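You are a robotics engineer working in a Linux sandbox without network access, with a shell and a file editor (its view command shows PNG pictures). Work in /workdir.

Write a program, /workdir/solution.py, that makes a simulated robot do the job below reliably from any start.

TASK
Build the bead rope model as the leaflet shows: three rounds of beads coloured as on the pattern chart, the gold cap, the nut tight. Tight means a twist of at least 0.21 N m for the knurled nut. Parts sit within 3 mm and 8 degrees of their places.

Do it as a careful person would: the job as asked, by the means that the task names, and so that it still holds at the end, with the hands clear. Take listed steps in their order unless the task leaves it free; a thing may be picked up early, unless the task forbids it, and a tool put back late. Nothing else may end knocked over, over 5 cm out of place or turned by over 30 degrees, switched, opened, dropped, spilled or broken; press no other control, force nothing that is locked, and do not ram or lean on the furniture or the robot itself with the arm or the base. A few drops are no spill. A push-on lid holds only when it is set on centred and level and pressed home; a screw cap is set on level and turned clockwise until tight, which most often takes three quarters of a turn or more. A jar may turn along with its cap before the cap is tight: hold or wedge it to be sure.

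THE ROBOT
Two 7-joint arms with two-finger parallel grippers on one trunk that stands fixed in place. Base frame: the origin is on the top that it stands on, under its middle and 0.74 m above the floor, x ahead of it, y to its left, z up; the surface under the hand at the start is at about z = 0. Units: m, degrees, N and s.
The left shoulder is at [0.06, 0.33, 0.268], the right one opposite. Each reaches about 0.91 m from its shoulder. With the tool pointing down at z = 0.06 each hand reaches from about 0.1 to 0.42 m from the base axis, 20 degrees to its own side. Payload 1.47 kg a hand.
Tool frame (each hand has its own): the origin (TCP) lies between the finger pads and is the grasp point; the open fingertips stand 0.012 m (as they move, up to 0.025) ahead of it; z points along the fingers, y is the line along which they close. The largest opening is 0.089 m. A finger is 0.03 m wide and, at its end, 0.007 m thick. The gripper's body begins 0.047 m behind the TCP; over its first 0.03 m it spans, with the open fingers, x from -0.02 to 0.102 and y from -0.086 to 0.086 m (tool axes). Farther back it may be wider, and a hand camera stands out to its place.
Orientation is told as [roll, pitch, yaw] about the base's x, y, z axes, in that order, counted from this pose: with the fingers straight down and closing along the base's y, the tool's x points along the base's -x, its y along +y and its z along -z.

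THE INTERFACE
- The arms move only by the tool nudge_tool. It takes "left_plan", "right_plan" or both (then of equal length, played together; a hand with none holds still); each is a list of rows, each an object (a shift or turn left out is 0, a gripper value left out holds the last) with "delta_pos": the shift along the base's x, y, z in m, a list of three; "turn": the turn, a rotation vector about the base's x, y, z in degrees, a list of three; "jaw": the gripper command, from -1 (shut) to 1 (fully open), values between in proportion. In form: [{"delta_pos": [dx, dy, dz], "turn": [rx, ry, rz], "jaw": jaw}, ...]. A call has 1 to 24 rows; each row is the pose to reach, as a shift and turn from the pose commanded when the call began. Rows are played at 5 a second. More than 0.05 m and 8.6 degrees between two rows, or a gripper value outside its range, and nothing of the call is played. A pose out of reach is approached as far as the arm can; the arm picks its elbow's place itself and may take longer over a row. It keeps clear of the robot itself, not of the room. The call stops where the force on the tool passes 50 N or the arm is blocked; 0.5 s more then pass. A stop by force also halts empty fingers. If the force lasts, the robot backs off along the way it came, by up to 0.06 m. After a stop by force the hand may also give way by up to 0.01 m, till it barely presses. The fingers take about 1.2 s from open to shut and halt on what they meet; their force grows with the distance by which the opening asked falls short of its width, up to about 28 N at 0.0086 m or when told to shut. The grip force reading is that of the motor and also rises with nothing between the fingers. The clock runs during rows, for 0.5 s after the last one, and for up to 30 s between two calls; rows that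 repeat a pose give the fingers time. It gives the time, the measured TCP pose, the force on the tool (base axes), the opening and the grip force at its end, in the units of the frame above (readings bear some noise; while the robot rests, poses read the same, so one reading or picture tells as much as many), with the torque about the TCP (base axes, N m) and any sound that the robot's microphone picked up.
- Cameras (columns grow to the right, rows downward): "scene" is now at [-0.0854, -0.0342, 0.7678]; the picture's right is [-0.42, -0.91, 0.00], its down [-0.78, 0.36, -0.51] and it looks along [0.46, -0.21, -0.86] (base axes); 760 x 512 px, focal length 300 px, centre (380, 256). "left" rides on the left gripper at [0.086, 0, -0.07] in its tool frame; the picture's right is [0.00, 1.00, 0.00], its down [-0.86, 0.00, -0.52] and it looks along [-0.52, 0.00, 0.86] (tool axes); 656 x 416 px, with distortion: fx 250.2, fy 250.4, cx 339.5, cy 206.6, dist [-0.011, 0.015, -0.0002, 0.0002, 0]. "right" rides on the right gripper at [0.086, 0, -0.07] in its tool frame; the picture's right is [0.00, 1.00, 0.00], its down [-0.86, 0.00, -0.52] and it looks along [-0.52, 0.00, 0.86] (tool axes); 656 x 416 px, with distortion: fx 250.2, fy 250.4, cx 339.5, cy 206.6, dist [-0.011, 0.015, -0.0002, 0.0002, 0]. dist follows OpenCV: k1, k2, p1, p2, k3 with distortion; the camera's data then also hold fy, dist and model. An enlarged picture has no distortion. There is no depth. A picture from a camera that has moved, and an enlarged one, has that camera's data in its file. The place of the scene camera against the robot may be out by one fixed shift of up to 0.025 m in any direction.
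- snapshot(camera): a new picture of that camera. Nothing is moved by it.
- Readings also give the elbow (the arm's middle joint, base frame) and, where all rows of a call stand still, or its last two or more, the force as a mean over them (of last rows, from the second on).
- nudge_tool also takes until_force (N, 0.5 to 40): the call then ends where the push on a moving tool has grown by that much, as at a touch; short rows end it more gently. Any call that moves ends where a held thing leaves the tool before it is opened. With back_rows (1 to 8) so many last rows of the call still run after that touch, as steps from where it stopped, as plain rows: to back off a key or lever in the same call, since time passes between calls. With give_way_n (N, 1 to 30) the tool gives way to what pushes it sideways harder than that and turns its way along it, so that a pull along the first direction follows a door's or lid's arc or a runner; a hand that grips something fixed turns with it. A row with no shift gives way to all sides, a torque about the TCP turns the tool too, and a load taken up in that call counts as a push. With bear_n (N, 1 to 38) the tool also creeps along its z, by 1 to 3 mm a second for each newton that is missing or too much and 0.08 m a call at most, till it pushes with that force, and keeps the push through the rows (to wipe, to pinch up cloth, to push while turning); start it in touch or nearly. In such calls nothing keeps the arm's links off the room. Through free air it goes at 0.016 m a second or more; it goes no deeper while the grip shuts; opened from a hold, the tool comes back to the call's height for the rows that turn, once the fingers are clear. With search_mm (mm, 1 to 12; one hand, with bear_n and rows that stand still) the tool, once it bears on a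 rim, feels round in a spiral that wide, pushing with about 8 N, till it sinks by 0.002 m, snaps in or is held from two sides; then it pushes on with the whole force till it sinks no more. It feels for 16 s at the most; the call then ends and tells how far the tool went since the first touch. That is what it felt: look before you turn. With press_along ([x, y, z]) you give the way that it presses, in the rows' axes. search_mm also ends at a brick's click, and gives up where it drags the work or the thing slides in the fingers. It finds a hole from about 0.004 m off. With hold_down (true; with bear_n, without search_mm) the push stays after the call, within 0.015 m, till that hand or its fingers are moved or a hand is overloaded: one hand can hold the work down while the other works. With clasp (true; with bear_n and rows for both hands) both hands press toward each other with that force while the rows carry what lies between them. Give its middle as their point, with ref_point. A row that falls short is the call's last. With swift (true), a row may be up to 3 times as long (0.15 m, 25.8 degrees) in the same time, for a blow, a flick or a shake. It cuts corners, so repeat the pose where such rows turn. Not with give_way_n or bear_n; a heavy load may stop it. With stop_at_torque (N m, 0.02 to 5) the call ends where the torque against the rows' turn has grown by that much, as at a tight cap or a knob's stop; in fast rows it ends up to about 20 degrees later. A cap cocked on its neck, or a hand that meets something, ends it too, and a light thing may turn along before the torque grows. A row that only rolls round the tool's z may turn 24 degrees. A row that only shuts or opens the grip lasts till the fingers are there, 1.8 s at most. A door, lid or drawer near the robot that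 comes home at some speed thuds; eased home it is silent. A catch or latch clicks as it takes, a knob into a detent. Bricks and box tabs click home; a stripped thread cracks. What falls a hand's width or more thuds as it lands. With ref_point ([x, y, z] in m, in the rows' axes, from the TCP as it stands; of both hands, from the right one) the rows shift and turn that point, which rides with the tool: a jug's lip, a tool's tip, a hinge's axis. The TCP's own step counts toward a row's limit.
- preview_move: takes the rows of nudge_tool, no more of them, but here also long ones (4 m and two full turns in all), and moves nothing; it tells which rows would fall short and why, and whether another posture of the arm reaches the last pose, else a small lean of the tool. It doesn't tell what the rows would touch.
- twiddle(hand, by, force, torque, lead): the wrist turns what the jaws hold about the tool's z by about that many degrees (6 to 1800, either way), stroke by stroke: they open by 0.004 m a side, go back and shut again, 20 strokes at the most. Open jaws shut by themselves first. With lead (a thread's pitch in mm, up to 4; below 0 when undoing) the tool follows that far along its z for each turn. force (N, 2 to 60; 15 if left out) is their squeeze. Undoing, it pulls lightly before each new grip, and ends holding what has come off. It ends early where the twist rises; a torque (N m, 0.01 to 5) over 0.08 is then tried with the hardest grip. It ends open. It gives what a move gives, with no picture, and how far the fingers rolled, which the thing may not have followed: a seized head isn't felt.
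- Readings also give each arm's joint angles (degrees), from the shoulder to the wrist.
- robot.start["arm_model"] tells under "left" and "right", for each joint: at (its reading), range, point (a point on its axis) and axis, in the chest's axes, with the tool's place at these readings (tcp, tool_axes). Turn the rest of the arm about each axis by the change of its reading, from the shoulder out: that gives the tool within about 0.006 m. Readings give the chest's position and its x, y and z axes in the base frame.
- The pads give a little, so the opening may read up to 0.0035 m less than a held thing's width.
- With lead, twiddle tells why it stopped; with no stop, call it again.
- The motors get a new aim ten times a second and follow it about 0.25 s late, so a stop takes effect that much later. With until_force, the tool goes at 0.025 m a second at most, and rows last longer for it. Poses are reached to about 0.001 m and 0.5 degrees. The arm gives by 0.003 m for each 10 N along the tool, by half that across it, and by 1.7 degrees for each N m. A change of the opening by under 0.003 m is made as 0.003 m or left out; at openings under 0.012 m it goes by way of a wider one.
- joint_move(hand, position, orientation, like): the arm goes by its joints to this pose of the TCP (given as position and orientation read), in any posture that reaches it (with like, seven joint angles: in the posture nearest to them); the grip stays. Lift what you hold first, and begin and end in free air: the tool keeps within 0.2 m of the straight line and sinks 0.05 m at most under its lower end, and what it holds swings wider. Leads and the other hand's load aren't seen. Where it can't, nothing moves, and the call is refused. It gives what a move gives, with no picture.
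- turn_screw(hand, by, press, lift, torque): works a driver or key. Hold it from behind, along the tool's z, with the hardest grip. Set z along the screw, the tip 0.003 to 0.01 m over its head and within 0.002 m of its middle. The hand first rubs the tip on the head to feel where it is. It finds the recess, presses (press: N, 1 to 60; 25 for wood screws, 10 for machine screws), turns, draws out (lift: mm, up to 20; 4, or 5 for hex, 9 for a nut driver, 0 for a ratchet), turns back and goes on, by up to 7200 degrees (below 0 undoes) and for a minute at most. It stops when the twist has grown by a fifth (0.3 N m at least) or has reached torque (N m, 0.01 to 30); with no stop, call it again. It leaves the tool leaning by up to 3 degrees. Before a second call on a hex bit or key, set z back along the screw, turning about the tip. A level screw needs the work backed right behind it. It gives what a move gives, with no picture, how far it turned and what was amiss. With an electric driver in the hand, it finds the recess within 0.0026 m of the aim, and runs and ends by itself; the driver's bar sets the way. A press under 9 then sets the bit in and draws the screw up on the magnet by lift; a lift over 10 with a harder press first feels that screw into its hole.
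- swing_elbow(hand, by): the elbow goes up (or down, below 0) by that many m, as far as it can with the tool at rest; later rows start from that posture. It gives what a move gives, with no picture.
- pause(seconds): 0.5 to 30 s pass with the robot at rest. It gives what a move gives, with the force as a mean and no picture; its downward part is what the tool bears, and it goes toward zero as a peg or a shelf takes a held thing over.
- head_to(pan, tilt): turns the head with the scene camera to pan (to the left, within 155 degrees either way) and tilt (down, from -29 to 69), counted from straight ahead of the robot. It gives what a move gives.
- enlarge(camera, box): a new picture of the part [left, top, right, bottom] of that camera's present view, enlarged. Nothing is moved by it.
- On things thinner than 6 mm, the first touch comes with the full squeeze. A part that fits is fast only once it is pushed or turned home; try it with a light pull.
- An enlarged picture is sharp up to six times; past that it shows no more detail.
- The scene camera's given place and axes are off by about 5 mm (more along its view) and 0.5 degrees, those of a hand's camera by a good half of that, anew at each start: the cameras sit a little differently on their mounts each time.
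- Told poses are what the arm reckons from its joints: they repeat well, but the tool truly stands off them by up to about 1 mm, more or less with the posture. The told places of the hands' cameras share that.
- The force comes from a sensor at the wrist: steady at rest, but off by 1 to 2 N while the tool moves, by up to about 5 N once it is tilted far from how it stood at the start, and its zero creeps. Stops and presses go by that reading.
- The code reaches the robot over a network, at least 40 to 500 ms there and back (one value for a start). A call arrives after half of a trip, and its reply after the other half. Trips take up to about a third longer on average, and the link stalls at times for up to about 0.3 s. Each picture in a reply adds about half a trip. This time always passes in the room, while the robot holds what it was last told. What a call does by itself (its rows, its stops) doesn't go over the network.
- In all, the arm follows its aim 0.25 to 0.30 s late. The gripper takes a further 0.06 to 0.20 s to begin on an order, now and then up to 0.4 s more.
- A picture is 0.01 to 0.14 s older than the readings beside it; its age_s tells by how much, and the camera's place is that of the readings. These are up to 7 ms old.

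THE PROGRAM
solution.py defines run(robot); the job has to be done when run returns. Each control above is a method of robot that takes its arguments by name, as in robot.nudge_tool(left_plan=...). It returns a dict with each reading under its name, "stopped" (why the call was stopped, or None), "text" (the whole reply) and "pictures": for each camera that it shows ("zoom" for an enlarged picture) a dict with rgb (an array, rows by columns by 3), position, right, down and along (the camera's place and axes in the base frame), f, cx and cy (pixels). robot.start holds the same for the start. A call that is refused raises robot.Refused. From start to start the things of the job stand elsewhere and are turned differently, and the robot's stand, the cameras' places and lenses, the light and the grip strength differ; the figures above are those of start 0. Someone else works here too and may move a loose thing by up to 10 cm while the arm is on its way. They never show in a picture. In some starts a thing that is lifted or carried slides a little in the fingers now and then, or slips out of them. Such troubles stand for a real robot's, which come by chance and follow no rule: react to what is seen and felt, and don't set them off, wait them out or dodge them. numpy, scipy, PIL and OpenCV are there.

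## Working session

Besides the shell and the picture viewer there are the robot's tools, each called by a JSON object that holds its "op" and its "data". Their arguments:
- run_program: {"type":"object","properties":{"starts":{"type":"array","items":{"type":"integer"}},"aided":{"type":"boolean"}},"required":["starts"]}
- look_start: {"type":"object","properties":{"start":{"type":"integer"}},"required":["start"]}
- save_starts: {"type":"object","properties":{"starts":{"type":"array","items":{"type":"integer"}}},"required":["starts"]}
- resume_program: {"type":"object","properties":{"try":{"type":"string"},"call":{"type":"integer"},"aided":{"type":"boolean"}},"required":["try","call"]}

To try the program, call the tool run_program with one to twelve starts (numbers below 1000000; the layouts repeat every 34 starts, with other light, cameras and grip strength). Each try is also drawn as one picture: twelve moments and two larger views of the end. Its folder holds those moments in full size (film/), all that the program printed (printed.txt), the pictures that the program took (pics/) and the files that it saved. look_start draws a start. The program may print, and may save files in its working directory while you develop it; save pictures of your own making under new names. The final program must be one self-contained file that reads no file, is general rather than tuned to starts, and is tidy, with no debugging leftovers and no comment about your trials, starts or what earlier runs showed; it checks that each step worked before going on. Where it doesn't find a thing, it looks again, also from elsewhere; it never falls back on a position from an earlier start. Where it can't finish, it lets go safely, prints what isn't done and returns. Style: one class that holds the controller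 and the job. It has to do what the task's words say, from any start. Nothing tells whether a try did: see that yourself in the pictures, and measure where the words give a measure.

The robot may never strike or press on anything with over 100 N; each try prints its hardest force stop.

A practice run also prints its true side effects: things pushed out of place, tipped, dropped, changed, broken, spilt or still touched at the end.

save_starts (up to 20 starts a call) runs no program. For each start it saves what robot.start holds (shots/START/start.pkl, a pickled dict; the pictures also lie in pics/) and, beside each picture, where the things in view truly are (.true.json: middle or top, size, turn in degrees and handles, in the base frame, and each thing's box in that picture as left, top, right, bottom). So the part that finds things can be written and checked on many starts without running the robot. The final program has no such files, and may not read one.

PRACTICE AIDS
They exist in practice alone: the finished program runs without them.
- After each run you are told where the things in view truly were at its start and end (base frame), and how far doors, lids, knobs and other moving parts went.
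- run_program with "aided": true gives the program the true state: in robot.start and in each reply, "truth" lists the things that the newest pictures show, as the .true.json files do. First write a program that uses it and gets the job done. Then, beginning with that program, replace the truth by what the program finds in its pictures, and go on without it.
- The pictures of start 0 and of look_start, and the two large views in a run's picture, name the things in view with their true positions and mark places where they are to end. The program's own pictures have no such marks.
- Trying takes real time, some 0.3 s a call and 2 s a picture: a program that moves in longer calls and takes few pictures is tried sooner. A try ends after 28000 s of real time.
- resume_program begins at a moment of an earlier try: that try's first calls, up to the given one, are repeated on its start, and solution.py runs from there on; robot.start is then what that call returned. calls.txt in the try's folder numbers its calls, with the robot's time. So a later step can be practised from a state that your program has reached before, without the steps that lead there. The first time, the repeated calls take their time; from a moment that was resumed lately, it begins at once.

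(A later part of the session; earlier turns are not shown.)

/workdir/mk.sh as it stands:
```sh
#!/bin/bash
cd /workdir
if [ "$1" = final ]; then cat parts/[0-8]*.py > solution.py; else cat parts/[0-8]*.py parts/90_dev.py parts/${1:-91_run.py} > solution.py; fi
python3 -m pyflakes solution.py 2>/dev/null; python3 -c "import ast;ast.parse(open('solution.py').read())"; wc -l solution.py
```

```bash
cd /workdir && rm -rf parts_061 && cp -r parts parts_061 && ./mk.sh final && python3 chk.py | cut -c1-200; cp solution.py final_061.py; md5sum solution.py; wc -l solution.py; grep -n "fell_short" solution.py; diff final_054.py solution.py
```

```text
1653 solution.py
unused def __init__
max len 130 []
[(1617, '                print(f"Trying again: {trouble}")'), (1645, '            print("Not done: " + ", ".join(missing))'), (1647, '            print(f"The bead rope model is built and its nut is ti
8882594a7a827ff31fc22fde83c81560  solution.py
1653 solution.py
86:        self.held, self.grip_marks, self.tried_yaws, self.fell_short = None, [], [], False
1161:        self.fell_short = np.linalg.norm(miss[:3]) > 0.008 or np.abs((miss[3:] + 180) % 360 - 180).max() > 5
1162:        self.must(not self.fell_short, "the arm fell short")
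1596:        elif self.fell_short:
86c86
<         self.held, self.grip_marks, self.tried_yaws = None, [], []
---
>         self.held, self.grip_marks, self.tried_yaws, self.fell_short = None, [], [], False
221a222,225
>     def home(self):
>         """A pose high over the desk, straight ahead of the shoulder, at the present twist."""
>         return np.array([*HOME, np.clip(self.polar(self.pose())[3], TWISTS[0], TWISTS[-1]), 0])
> 
223,227c227,231
<         """Brings the right arm back to its plain posture, high over the desk."""
<         twist = np.clip(self.polar(self.pose())[3], TWISTS[0], TWISTS[-1])
<         self.go(self.drawn_in(self.pose()), self.drawn_in(self.raised(self.pose(), HOME[2])), np.array([*HOME, twist, 0]))
<         self.order("joint_move", hand="right", position=list(HOME), orientation=[0, 0, (twist + 180) % 360 - 180],
<                    like=[*HOME_ANGLES, 180 - twist])
---
>         """Brings the right arm home and back to its plain posture."""
>         home = self.home()
>         self.go(self.drawn_in(self.pose()), self.drawn_in(self.raised(self.pose(), HOME[2])), home)
>         self.order("joint_move", hand="right", position=list(HOME), orientation=[0, 0, (home[3] + 180) % 360 - 180],
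>                    like=[*HOME_ANGLES, 180 - home[3]])
280,281c284,285
<         """Balls that cover the right arm's column and the mast: its round foot, the plate over that and its pole."""
<         heights = np.arange(0, 0.3, 0.02)[:, None] * UP
---
>         """Balls that cover the right arm's column and the mast: its round foot, the plate over that and its leaning pole."""
>         column = np.append(self.shoulders["right"], 0) + np.arange(0, 0.3, 0.02)[:, None] * UP
284,285c288,289
<         return np.vstack([self.balls(np.append(self.shoulders["right"], 0) + heights, 0.062),
<                           self.balls(foot, 0.003), self.balls(plate, 0.01), self.balls(heights + 0.1 * UP, 0.022)])
---
>         pole = np.linspace((0, 0, 0.1), (-0.15, 0, 0.74), 40)
>         return np.vstack([self.balls(column, 0.062), self.balls(foot, 0.003), self.balls(plate, 0.01), self.balls(pole, 0.022)])
1157c1161,1162
<         self.must(np.linalg.norm(miss[:3]) < 0.008 and np.abs((miss[3:] + 180) % 360 - 180).max() < 5, "the arm fell short")
---
>         self.fell_short = np.linalg.norm(miss[:3]) > 0.008 or np.abs((miss[3:] + 180) % 360 - 180).max() > 5
>         self.must(not self.fell_short, "the arm fell short")
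1277a1283
>             self.notice()
1582c1588
<         """Gets the hand clear after a mishap and looks at what lies under it."""
---
>         """Gets the hand clear after a mishap and looks at what lies under it; an arm that fell short starts anew from home."""
1589a1596,1597
>         elif self.fell_short:
>             self.travel(self.home())
```

```bash
cd /workdir && sed -n 1,420p solution.py
```

```text
"""Builds the bead rope model: three rounds of beads as on the chart, the gold cap and the nut.

The right hand does the work and is guided by its own camera. A pose is [x, y, z, yaw, pitch] of
the TCP (m, degrees); a positive pitch raises the hand's camera side.
"""
from functools import partial
from itertools import product
from types import SimpleNamespace

import cv2
import numpy as np
from scipy.optimize import least_squares, minimize
from scipy.spatial import ConvexHull
from scipy.spatial.transform import Rotation

UP = np.array([0.0, 0.0, 1.0])
FINGERS_DOWN = np.diag([-1.0, 1.0, -1.0])

# The arms. A twist is the hand's yaw counted from its bearing as seen from the shoulder.
TWISTS = np.arange(20.0, 331.0, 10.0)
SHOULDER_HEIGHT, WRIST_BACK, WRIST_RANGE = 0.268, 0.247, (0.215, 0.70)
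HOME, HOME_ANGLES = (0.52, -0.33, 0.36), [0, -3, 0, 99, 0, 85]
LEFT_PARKED = np.array([0.27, 0.17, 0.55, 20.0, 0.0])
LOOKOUTS = [(0.42, -0.27, 0.36), (0.28, -0.12, 0.36), (0.45, -0.48, 0.36)]
TRAVEL_HEIGHTS, FREE_RADIUS = (0.19, 0.24, 0.30, 0.36), 0.55
HOVER = np.array([0, 0, 0.06, 0, 0])
GRIP_OPENING, SPARE_OPENING, WIDEST_OPENING = 0.01, 0.015, 0.089

# The stand: a wooden disc with six pins round a rod. Shapes are solids of revolution, as (radius, height) pairs.
STAND_SHAPE = [(0.0677, 0.012), (0.0677, 0.02), (0.057, 0.028)]
STAND_RADIUS, STAND_FLOOR = 0.068, 0.026
PIN_RING, PIN_RADIUS, PIN_TOP = 0.033, 0.0025, 0.102
ROD_RADIUS, ROD_TOP = 0.003, 0.135
CAP_SEAT, NUT_SEAT, VIEW_HEIGHT = 0.092, 0.127, 0.2

# The nut: the hand's height and twists on it, the push (N) that keeps the stand from turning along, and torques (N m)
# that exceed the 0.21 asked for by the sensor's noise and by a good margin.
NUT_GRIP, NUT_TWISTS, NUT_PRESS = 0.149, np.array([310, 285, 250]), 8
TIGHT_TORQUE, AMPLE_TORQUE = 0.225, 0.26

# The parts. A part's middle lies on its axis, at the height `middle` over its foot; it is gripped there, where it is
# `width` wide, with the fingertips `depth` lower. Its rings are the circles that show as edges on its top.
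BEAD = SimpleNamespace(radius=0.0144, height=0.022, middle=0.011, width=0.0288, depth=0.0065,
                       shape=[(0.0144 - 0.0042 * abs(t) ** 2.7, 0.011 * (t + 1)) for t in np.linspace(-1, 1, 11)],
                       rings=[(0.0102, 0.0222), (0.0049, 0.0222)])
CAP = SimpleNamespace(radius=0.0405, height=0.035, middle=0.029, width=0.022, depth=0.006,
                      shape=[(0.0403, 0.001), (0.0405, 0.007), (0.038, 0.0158)],
                      rings=[(0.0379, 0.0158), (0.01, 0.0351), (0.0038, 0.0351)])
NUT = SimpleNamespace(radius=0.0153, height=0.026, middle=0.011, width=0.0306, depth=0.007,
                      shape=[(0.01, 0), (0.01465, 0.005), (0.015, 0.0161), (0.012, 0.0236), (0.006, 0.0258)], rings=[])
NUT_TILTS = (0, 52, 90, 122, 160, 180)
COLOURS = ("pink", "yellow", "teal")
PARTS = dict(dict.fromkeys(COLOURS, BEAD), cap=CAP, nut=NUT)
HUES = {"pink": (-45, 0), "yellow": (31, 68), "teal": (160, 205), "wood": (8, 30)}
BLOB_HEIGHT = 0.012

# The two leaning boards. Marks are (across, up, half width, half height, brightness) of their drawings.
BOARD_LEAN, BOARD_HEIGHT, BOARD_DEPTH = np.radians(60), 0.30, 0.2
CHART_DOTS = np.array([[(0.0275 + 0.0303 * np.cos(k * np.pi / 3), 0.0536 + 0.0923 * row + 0.0303 * np.sin(k * np.pi / 3))
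                        for k in range(6)] for row in range(3)])
BOARDS = {
    "chart": (0.17, [(u, v, 0.014, 0.014, 0.25) for u, v in CHART_DOTS.reshape(-1, 2)]
              + [(-0.055, v, 0.008, 0.015, 0.4) for v in CHART_DOTS[:, 0, 1] + 0.012]),
    "leaflet": (0.42, [(-0.153, 0.183, 0.043, 0.031, 0.15), (-0.051, 0.19, 0.043, 0.037, 0.4),
                       (0.052, 0.195, 0.04, 0.042, 0.4), (0.153, 0.197, 0.038, 0.044, 0.4),
                       (-0.152, 0.062, 0.036, 0.045, 0.4), (-0.051, 0.074, 0.018, 0.018, 0.15),
                       (-0.051, 0.015, 0.045, 0.03, 0.5), (0.052, 0.066, 0.044, 0.046, 0.15),
                       (0.154, 0.071, 0.046, 0.046, 0.15)]),
}


class BeadRope:
    """The controller and the job."""

    def __init__(self, robot):
        self.robot, self.state = robot, dict(robot.start)
        self.arm = robot.start["arm_model"]["right"]
        self.shoulders = {hand: np.array(robot.start["arm_model"][hand]["point"][0][:2]) for hand in ("left", "right")}
        self.lenses = {hand: self.lens_of(robot.start["pictures"][hand], hand) for hand in ("left", "right")}
        self.mount = {hand: np.zeros(6) for hand in ("left", "right")}
        self.white, self.calibrated, self.stand_sure = {}, False, False
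        self.boards, self.stand, self.things, self.visited = {}, None, [], []
        self.lookouts, self.not_found = list(LOOKOUTS), 0
        self.plan, self.filled = None, [0] * 6
        self.capped, self.nut_on, self.snug, self.torques = False, False, False, []
        self.held, self.grip_marks, self.tried_yaws, self.fell_short = None, [], [], False

    # ------------------------------------------------------------------ moving

    def order(self, control, **arguments):
        reply = getattr(self.robot, control)(**arguments)
        self.state.update(reply)
        return reply

    def tool(self, hand="right"):
        """The measured place and axes of a hand's TCP."""
        turn = Rotation.from_euler("xyz", self.state[hand + "_orientation"], degrees=True)
        return np.array(self.state[hand + "_position"], float), turn.as_matrix() @ FINGERS_DOWN

    def pose(self, hand="right"):
        _, pitch, yaw = self.state[hand + "_orientation"]
        return np.array([*self.state[hand + "_position"], yaw, pitch])

    def width(self, hand="right"):
        return self.state[hand + "_gripper_width"]

    @staticmethod
    def unit(degrees):
        angle = np.radians(degrees)
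        return np.stack([np.cos(angle), np.sin(angle), np.zeros_like(angle)], -1)

    @staticmethod
    def axes_of(poses):
        return Rotation.from_euler("yz", np.asarray(poses)[..., [4, 3]], degrees=True).as_matrix() @ FINGERS_DOWN

    @staticmethod
    def raised(pose, height):
        return np.array([pose[0], pose[1], height, pose[3], pose[4]])

    @staticmethod
    def fingertip(width):
        """How far the fingertips stand ahead of the TCP at this opening."""
        return np.sqrt(0.055 ** 2 - (width / 2 - 0.009) ** 2) - 0.0299

    def bearing(self, place, hand="right"):
        dx, dy = np.moveaxis(np.asarray(place)[..., :2] - self.shoulders[hand], -1, 0)
        return np.degrees(np.arctan2(dy, dx))

    def polar_radius(self, place, hand="right"):
        return np.linalg.norm(place[..., :2] - self.shoulders[hand], axis=-1)

    def polar(self, pose, hand="right"):
        """A pose as bearing, radius, height, twist and pitch about the shoulder.

        A twist near the wrist's stop is counted on the side on which the wrist now is.
        """
        bearing = self.bearing(pose, hand)
        least = 15 if self.state[hand + "_joint angles"][6] * (1 if hand == "right" else -1) < 0 else -25
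        twist = (pose[3] - bearing - least) % 360 + least
        return np.array([bearing, self.polar_radius(pose, hand), pose[2], twist, pose[4]])

    def from_polar(self, polar, hand="right"):
        bearing, radius, height, twist, pitch = polar
        return np.array([*(self.shoulders[hand] + radius * self.unit(bearing)[:2]), height, bearing + twist, pitch])

    def workable(self, poses):
        """Those of the poses that have the wrist within its range, and don't point so far outward that it flips."""
        fingers = self.axes_of(poses)[:, :, 2]
        wrists, outward = poses[:, :3] - WRIST_BACK * fingers, (fingers * self.unit(self.bearing(poses))).sum(1)
        radius, twist = self.polar_radius(wrists), (poses[:, 3] - self.bearing(poses)) % 360
        return poses[(radius > WRIST_RANGE[0]) & (np.hypot(radius, wrists[:, 2] - SHOULDER_HEIGHT) < WRIST_RANGE[1])
                     & (twist > TWISTS[0] - 5) & (twist < TWISTS[-1] + 5) & (outward < np.clip(radius, 0.35, 0.6))]

    def drawn_in(self, pose):
        """The pose, moved along its bearing and tilted back to where the hand can swing and turn freely."""
        polar = self.polar(pose)
        polar[4] = np.clip(polar[4], -20, 20)
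        polar[1] = np.clip(polar[1], 0.27, np.sqrt(WRIST_RANGE[1] ** 2 - (pose[2] + WRIST_BACK - SHOULDER_HEIGHT) ** 2) - 0.02)
        return self.from_polar(polar)

    def path(self, ways, hand="right", step=0.04, turn=8.0):
        """Poses from the present one through the given ones, on arcs about the shoulder and within the wrist's range."""
        poses, start = [], self.polar(self.pose(hand), hand)
        for way in ways:
            end = self.polar(way, hand)
            bearing, radius, height, twist, pitch = end - start
            length = np.linalg.norm([np.radians(bearing) * max(start[1], end[1]), radius, height])
            count = int(np.ceil(max(length / step, np.hypot(bearing + twist, pitch) / turn, 1)))
            poses += [self.from_polar(polar, hand) for polar in np.linspace(start, end, count + 1)[1:]]
            start = end
        return np.array(poses)

    def rows(self, poses, hand="right", opening=None):
        place, axes = self.tool(hand)
        turns = Rotation.from_matrix(self.axes_of(poses) @ axes.T).as_rotvec(degrees=True)
        jaw = {} if opening is None else {"jaw": self.jaw(opening)}
        return [{"delta_pos": (pose[:3] - place).tolist(), "turn": turn.tolist(), **jaw} for pose, turn in zip(poses, turns)]

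    @staticmethod
    def jaw(opening):
        return float(np.clip(opening / 0.0445 - 1, -1, 1))

    def go(self, *ways, hand="right", opening=None, step=0.04, **options):
        """Moves through the poses; gives the reason why it was stopped, or None."""
        poses = self.path(ways, hand, step)
        for part in np.array_split(poses, int(np.ceil(len(poses) / 22))):
            stopped = self.order("nudge_tool", **{hand + "_plan": self.rows(part, hand, opening)}, **options)["stopped"]
            if stopped:
                return stopped
        return None

    def arm_points(self, angles):
        """The TCP and a point on each of the tool's axes, at these joint angles of the right arm."""
        points = self.arm["tcp"] + 0.2 * np.vstack([np.zeros(3), self.arm["tool_axes"]])
        for point, axis, change in list(zip(self.arm["point"], self.arm["axis"], angles - np.array(self.arm["at"])))[::-1]:
            points = point + Rotation.from_rotvec(np.multiply(axis, change), degrees=True).apply(points - point)
        return points

    def right_posture(self):
        """With the tool at rest, turns the upper arm back till the elbow is over the line from shoulder to hand."""
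        angles = np.array(self.state["right_joint angles"], float)
        place, orientation, wanted = self.state["right_position"], self.state["right_orientation"], self.arm_points(angles)
        if abs(angles[2]) < 18:
            return
        for third in np.linspace(angles[2], 0, int(abs(angles[2]) / 22) + 2)[1:]:
            others = least_squares(lambda rest: (self.arm_points(np.insert(rest, 2, third)) - wanted).ravel(),
                                   np.delete(angles, 2))
            angles = np.insert(others.x, 2, third)
            low, high = np.transpose(self.arm["range"])
            if others.cost > 1e-6 or (angles < low).any() or (angles > high).any():
                return
            try:
                self.order("joint_move", hand="right", position=place, orientation=orientation, like=angles.tolist())
            except self.robot.Refused:
                return

    def is_wound_up(self):
        """Tells whether the right arm's wrist has flipped over or its upper arm has turned far aside."""
        angles = self.state["right_joint angles"]
        return angles[5] < 0 or abs(angles[2]) > 60

    def home(self):
        """A pose high over the desk, straight ahead of the shoulder, at the present twist."""
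        return np.array([*HOME, np.clip(self.polar(self.pose())[3], TWISTS[0], TWISTS[-1]), 0])

    def unwind(self):
        """Brings the right arm home and back to its plain posture."""
        home = self.home()
        self.go(self.drawn_in(self.pose()), self.drawn_in(self.raised(self.pose(), HOME[2])), home)
        self.order("joint_move", hand="right", position=list(HOME), orientation=[0, 0, (home[3] + 180) % 360 - 180],
                   like=[*HOME_ANGLES, 180 - home[3]])

    def settle(self, pose):
        """Goes to a pose close by, exactly."""
        for _ in range(4):
            stopped = self.go(pose, pose, step=0.01)
            if stopped or np.linalg.norm(self.pose()[:2] - pose[:2]) < 0.00035:
                return stopped
        return None

    def set_opening(self, opening, hand="right"):
        self.order("nudge_tool", **{hand + "_plan": [{"jaw": self.jaw(opening)}] * 2})

    def in_reach(self, ways, hand="right"):
        poses = self.path(ways, hand, step=0.15, turn=35)
        return "every row is in reach" in self.robot.preview_move(**{hand + "_plan": self.rows(poses, hand)})["text"]

    # ------------------------------------------------------------------ keeping clear

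    @classmethod
    def solid(cls, shape, count=60):
        """Points on the circles of a solid of revolution."""
        circle = cls.unit(np.arange(count) * 360 / count)
        return np.concatenate([radius * circle + height * UP for radius, height in shape])

    @staticmethod
    def balls(points, radius):
        points = np.reshape(points, (-1, 3))
        return np.column_stack([points, np.full(len(points), radius)])

    def pin_foot(self, pin):
        """Where a pin stands on the desk's plane; no pin means the centre rod."""
        middle = self.stand * [1, 1, 0]
        return middle if pin is None else middle + PIN_RING * self.unit(self.stand[2] + 60.0 * pin)

    def bead_seat(self, pin, level):
        return self.pin_foot(pin) + UP * (STAND_FLOOR + (level + 0.5) * BEAD.height)

    def stand_balls(self):
        """Balls (x, y, z, radius) that cover the stand and what is on it."""
        middle = self.pin_foot(None)
        balls = [self.balls(middle + self.solid([(0.056, 0.016)], 24), 0.014)]
        for pin, top, radius in [(pin, PIN_TOP, PIN_RADIUS) for pin in range(6)] + [(None, ROD_TOP, ROD_RADIUS)]:
            balls.append(self.balls(self.pin_foot(pin) + np.arange(top - radius, STAND_FLOOR, -0.004)[:, None] * UP, radius))
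        balls.append(self.balls([self.bead_seat(pin, level) for pin in range(6) for level in range(self.filled[pin])],
                                BEAD.radius))
        if self.capped:
            balls.append(self.balls(middle + self.solid([(CAP.radius - 0.008, 0.102)], 18), 0.009))
        if self.nut_on:
            balls.append(self.balls(middle + (NUT_SEAT + NUT.radius) * UP, NUT.radius))
        return np.vstack(balls)

    def robot_balls(self):
        """Balls that cover the right arm's column and the mast: its round foot, the plate over that and its leaning pole."""
        column = np.append(self.shoulders["right"], 0) + np.arange(0, 0.3, 0.02)[:, None] * UP
        foot = self.solid([(0.047, z) for z in (0.003, 0.018, 0.033)] + [(0.037, z) for z in (0.048, 0.063)], 36)
        plate = list(product(np.linspace(-0.085, 0.065, 16), (-0.018, 0.018), (0.085, 0.097)))
        pole = np.linspace((0, 0, 0.1), (-0.15, 0, 0.74), 40)
        return np.vstack([self.balls(column, 0.062), self.balls(foot, 0.003), self.balls(plate, 0.01), self.balls(pole, 0.022)])

    def board_balls(self, name):
        """Balls that cover a board: its face, closely near the desk, and the two sides of its prop."""
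        def face(half, count, heights):
            return self.board_points(self.boards[name], np.array(list(product(np.linspace(-half, half, count), heights))))

        half, back = BOARDS[name][0] / 2, self.unit(self.boards[name][2] + 90)
        sides = face(half - 0.008, 2, np.linspace(0, BOARD_HEIGHT, 12))
        depths = (BOARD_DEPTH - 0.6 * sides[:, 2:]) * np.linspace(0.2, 1, 8)
        return np.vstack([self.balls(face(half, int(half / 0.004), np.arange(0, 0.05, 0.004)), 0.002),
                          self.balls(face(half - 0.005, int(half / 0.01), np.linspace(0.06, BOARD_HEIGHT, 21)), 0.008),
                          self.balls(sides[:, None] + depths[..., None] * back, 0.008)])

    def room_balls(self):
        """Balls that cover the robot, the boards and, far from the arm, a fence round the part of the desk known to be free."""
        balls = [self.robot_balls()]
        known = [self.shoulders["right"], np.zeros(2)] + [thing.place[:2] for thing in self.things] + self.visited
        if self.stand is not None:
            known += list(self.stand_points()[:, :2])
        for name in self.boards:
            balls.append(self.board_balls(name))
            known += list(self.board_corners(name)[:, :2])
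        corners = (np.array(known)[:, None] + 0.125 * self.unit(np.arange(0, 360, 15.0))[:, :2]).reshape(-1, 2)
        corners = corners[ConvexHull(corners).vertices]
        fence = np.concatenate([np.linspace(a, b, int(np.linalg.norm(b - a) / 0.03) + 1, endpoint=False)
                                for a, b in zip(corners, np.roll(corners, -1, 0))])
        fence = fence[self.polar_radius(fence) > FREE_RADIUS]
        balls += [self.balls(np.column_stack([fence, np.full(len(fence), z)]), 0.04) for z in np.arange(0.02, 0.45, 0.06)]
        return np.vstack(balls)

    def obstacles(self, but=None):
        balls = [self.room_balls()] + ([] if self.stand is None else [self.stand_balls()])
        for thing in self.things:
            foot = thing.place * [1, 1, 0]
            if thing.kind == "cap":
                balls.append(self.balls(foot + self.solid([(CAP.radius - 0.007, 0.007)], 18), 0.008))
            if thing is not but:
                balls.append(self.balls(foot + UP * PARTS[thing.kind].middle, PARTS[thing.kind].width / 2 + 0.001))
        return np.vstack(balls)

    def clearance(self, poses, opening, balls, load=False):
        """For each pose, the least distance between the hand and the balls."""
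        face, tip = opening / 2, self.fingertip(opening)
        boxes = [(-0.016, 0.016, face, face + 0.008 + 0.41 * back, tip - back - 0.005, tip - back)
                 for back in np.arange(0, 0.04, 0.005)]
        boxes += [(-0.019, 0.019, 0.01, face + 0.022, tip - 0.05, tip - 0.04),
                  (-0.02, 0.02, 0.01, face + 0.042, -0.09, tip - 0.05),
                  (-0.02, 0.02, -0.05, 0.05, -0.077, -0.047), (-0.04, 0.04, -0.055, 0.055, -0.17, -0.077),
                  (-0.046, 0.046, -0.046, 0.046, -0.3, -0.17), (0.0, 0.11, -0.02, 0.02, -0.13, -0.055)]
        if load:
            radius = PARTS[self.held.kind].radius
            x, _, z = self.held.middle
            boxes.append((x - radius, x + radius, -radius, radius, z, z + PARTS[self.held.kind].middle))
        low, high = np.array(boxes)[:, ::2], np.array(boxes)[:, 1::2]
        gaps = []
        for pose in poses:
            axes = self.axes_of(pose)
            local = (balls[:, :3] - pose[:3]) @ axes
            near = (np.hypot(local[:, 0], local[:, 1]) < 0.14 + balls[:, 3]) & (local[:, 2] < 0.08 + balls[:, 3])
            local = local[near, None]
            local[..., 1] = np.abs(local[..., 1])
            outside = np.linalg.norm(np.maximum(np.maximum(low - local, local - high), 0), axis=2)
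            gaps.append((outside - balls[near, 3:]).min(initial=0.025))
        return np.array(gaps)

    def route(self, goal, opening):
        """Two raised poses that lead to the goal over everything on the desk, as low as is safe; None if there are none."""
        def gates(pose, height):
            polar = self.polar(self.drawn_in(self.raised(pose, max(height, pose[2]))))
            shifts = [(0, 0), (15, 0), (30, 0)] if polar[0] > 55 else [(0, 0), (5, 0), (0, 0.6 * (polar[1] - 0.35))]
            return [self.from_polar(polar - [aside, inward, 0, 0, 0]) for aside, inward in shifts]

        start, balls, load = self.pose(), self.obstacles(), self.held is not None
        needed = min(0.012, self.clearance(np.array([start, goal]), opening, balls, load).min() - 0.003)
        best, least = None, min(needed, 0.005)
        for height in TRAVEL_HEIGHTS:
            for ways in product(gates(start, height), gates(goal, height)):
                gap = self.clearance(self.path([*ways, goal], step=0.02), opening, balls, load).min()
                if gap > needed:
                    return ways
                if gap > least:
                    best, least = ways, gap
        return best
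    # ------------------------------------------------------------------ pictures

    def lens_of(self, picture, hand):
        """A hand camera's place and axes in the tool frame, with its focal length, centre and size."""
        place, axes = self.tool(hand)
        facing = Rotation.from_matrix(np.array([picture[name] for name in ("right", "down", "along")]).T).as_matrix()
        return SimpleNamespace(place=(picture["position"] - place) @ axes, axes=axes.T @ facing, f=picture["f"],
                               centre=np.array([picture["cx"], picture["cy"]]), size=np.array(picture["rgb"].shape[1::-1]))

    def view_from(self, tool, opening, hand="right", lens=None):
        """The geometry of a picture taken at this place and axes of the TCP, with a mask of the hand's own fingers."""
        lens = lens or self.lenses[hand]
        place, axes = tool
        view = SimpleNamespace(f=lens.f, centre=lens.centre, size=lens.size, hand=hand, tool=tool,
                               told=(place + axes @ self.lenses[hand].place, axes @ self.lenses[hand].axes),
                               fingers=np.zeros(lens.size[::-1], np.uint8))
        face, tip = opening / 2, self.fingertip(opening)
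        pad = [(x, face + thick, tip - back) for x in (-0.015, 0.015)
               for thick, back in ((0, 0), (0.007, 0), (0, 0.04), (0.014, 0.04))]
        links = [(x, y, z) for x in (-0.018, 0.018) for y, z in (
            (face + 0.002, tip - 0.04), (face + 0.018, tip - 0.038), (face + 0.037, tip - 0.06), (0.05, -0.09), (0.012, -0.08))]
        margin = 0.0005 if self.calibrated and hand == "right" else 0.005
        for part in (pad, links):
            for side in (-1, 1):
                self.paint(view, view.fingers, place + np.multiply(part, [1, side, 1]) @ axes.T, margin)
        return view

    def make_view(self, picture, hand="right"):
        """A picture just taken, undistorted and white-balanced, with its geometry."""
        lens = self.lens_of(picture, hand)
        view = self.view_from(self.tool(hand), self.width(hand), hand, lens)
        rgb = np.asarray(picture["rgb"], np.float32) / 255
        if picture.get("dist") is not None:
            matrix = np.array([[lens.f, 0, lens.centre[0]], [0, lens.f, lens.centre[1]], [0, 0, 1]])
            told = matrix + np.diag([0, picture.get("fy", lens.f) - lens.f, 0])
            maps = cv2.initUndistortRectifyMap(told, np.asarray(picture["dist"], float), None, matrix,
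                                               tuple(map(int, lens.size)), cv2.CV_32FC1)
            rgb = cv2.remap(rgb, *maps, cv2.INTER_LINEAR, borderMode=cv2.BORDER_REPLICATE)
            view.fingers[(np.minimum(*maps) < 0) | (maps[0] > lens.size[0] - 1) | (maps[1] > lens.size[1] - 1)] = 1
        if hand not in self.white:
            _, saturation, value = cv2.split(cv2.cvtColor(rgb, cv2.COLOR_RGB2HSV))
            grey = rgb[(saturation < 0.3) & (value > 0.2) & (value < 0.9)]
            self.white[hand] = np.median(grey / grey.mean(1, keepdims=True), 0) if len(grey) else np.ones(3, np.float32)
        view.rgb = rgb / self.white[hand]
        view.hsv = cv2.cvtColor(cv2.GaussianBlur(view.rgb, (0, 0), 0.6), cv2.COLOR_RGB2HSV)
        view.hsv[..., 0] = (view.hsv[..., 0] + 90) % 360 - 90
        return view
```

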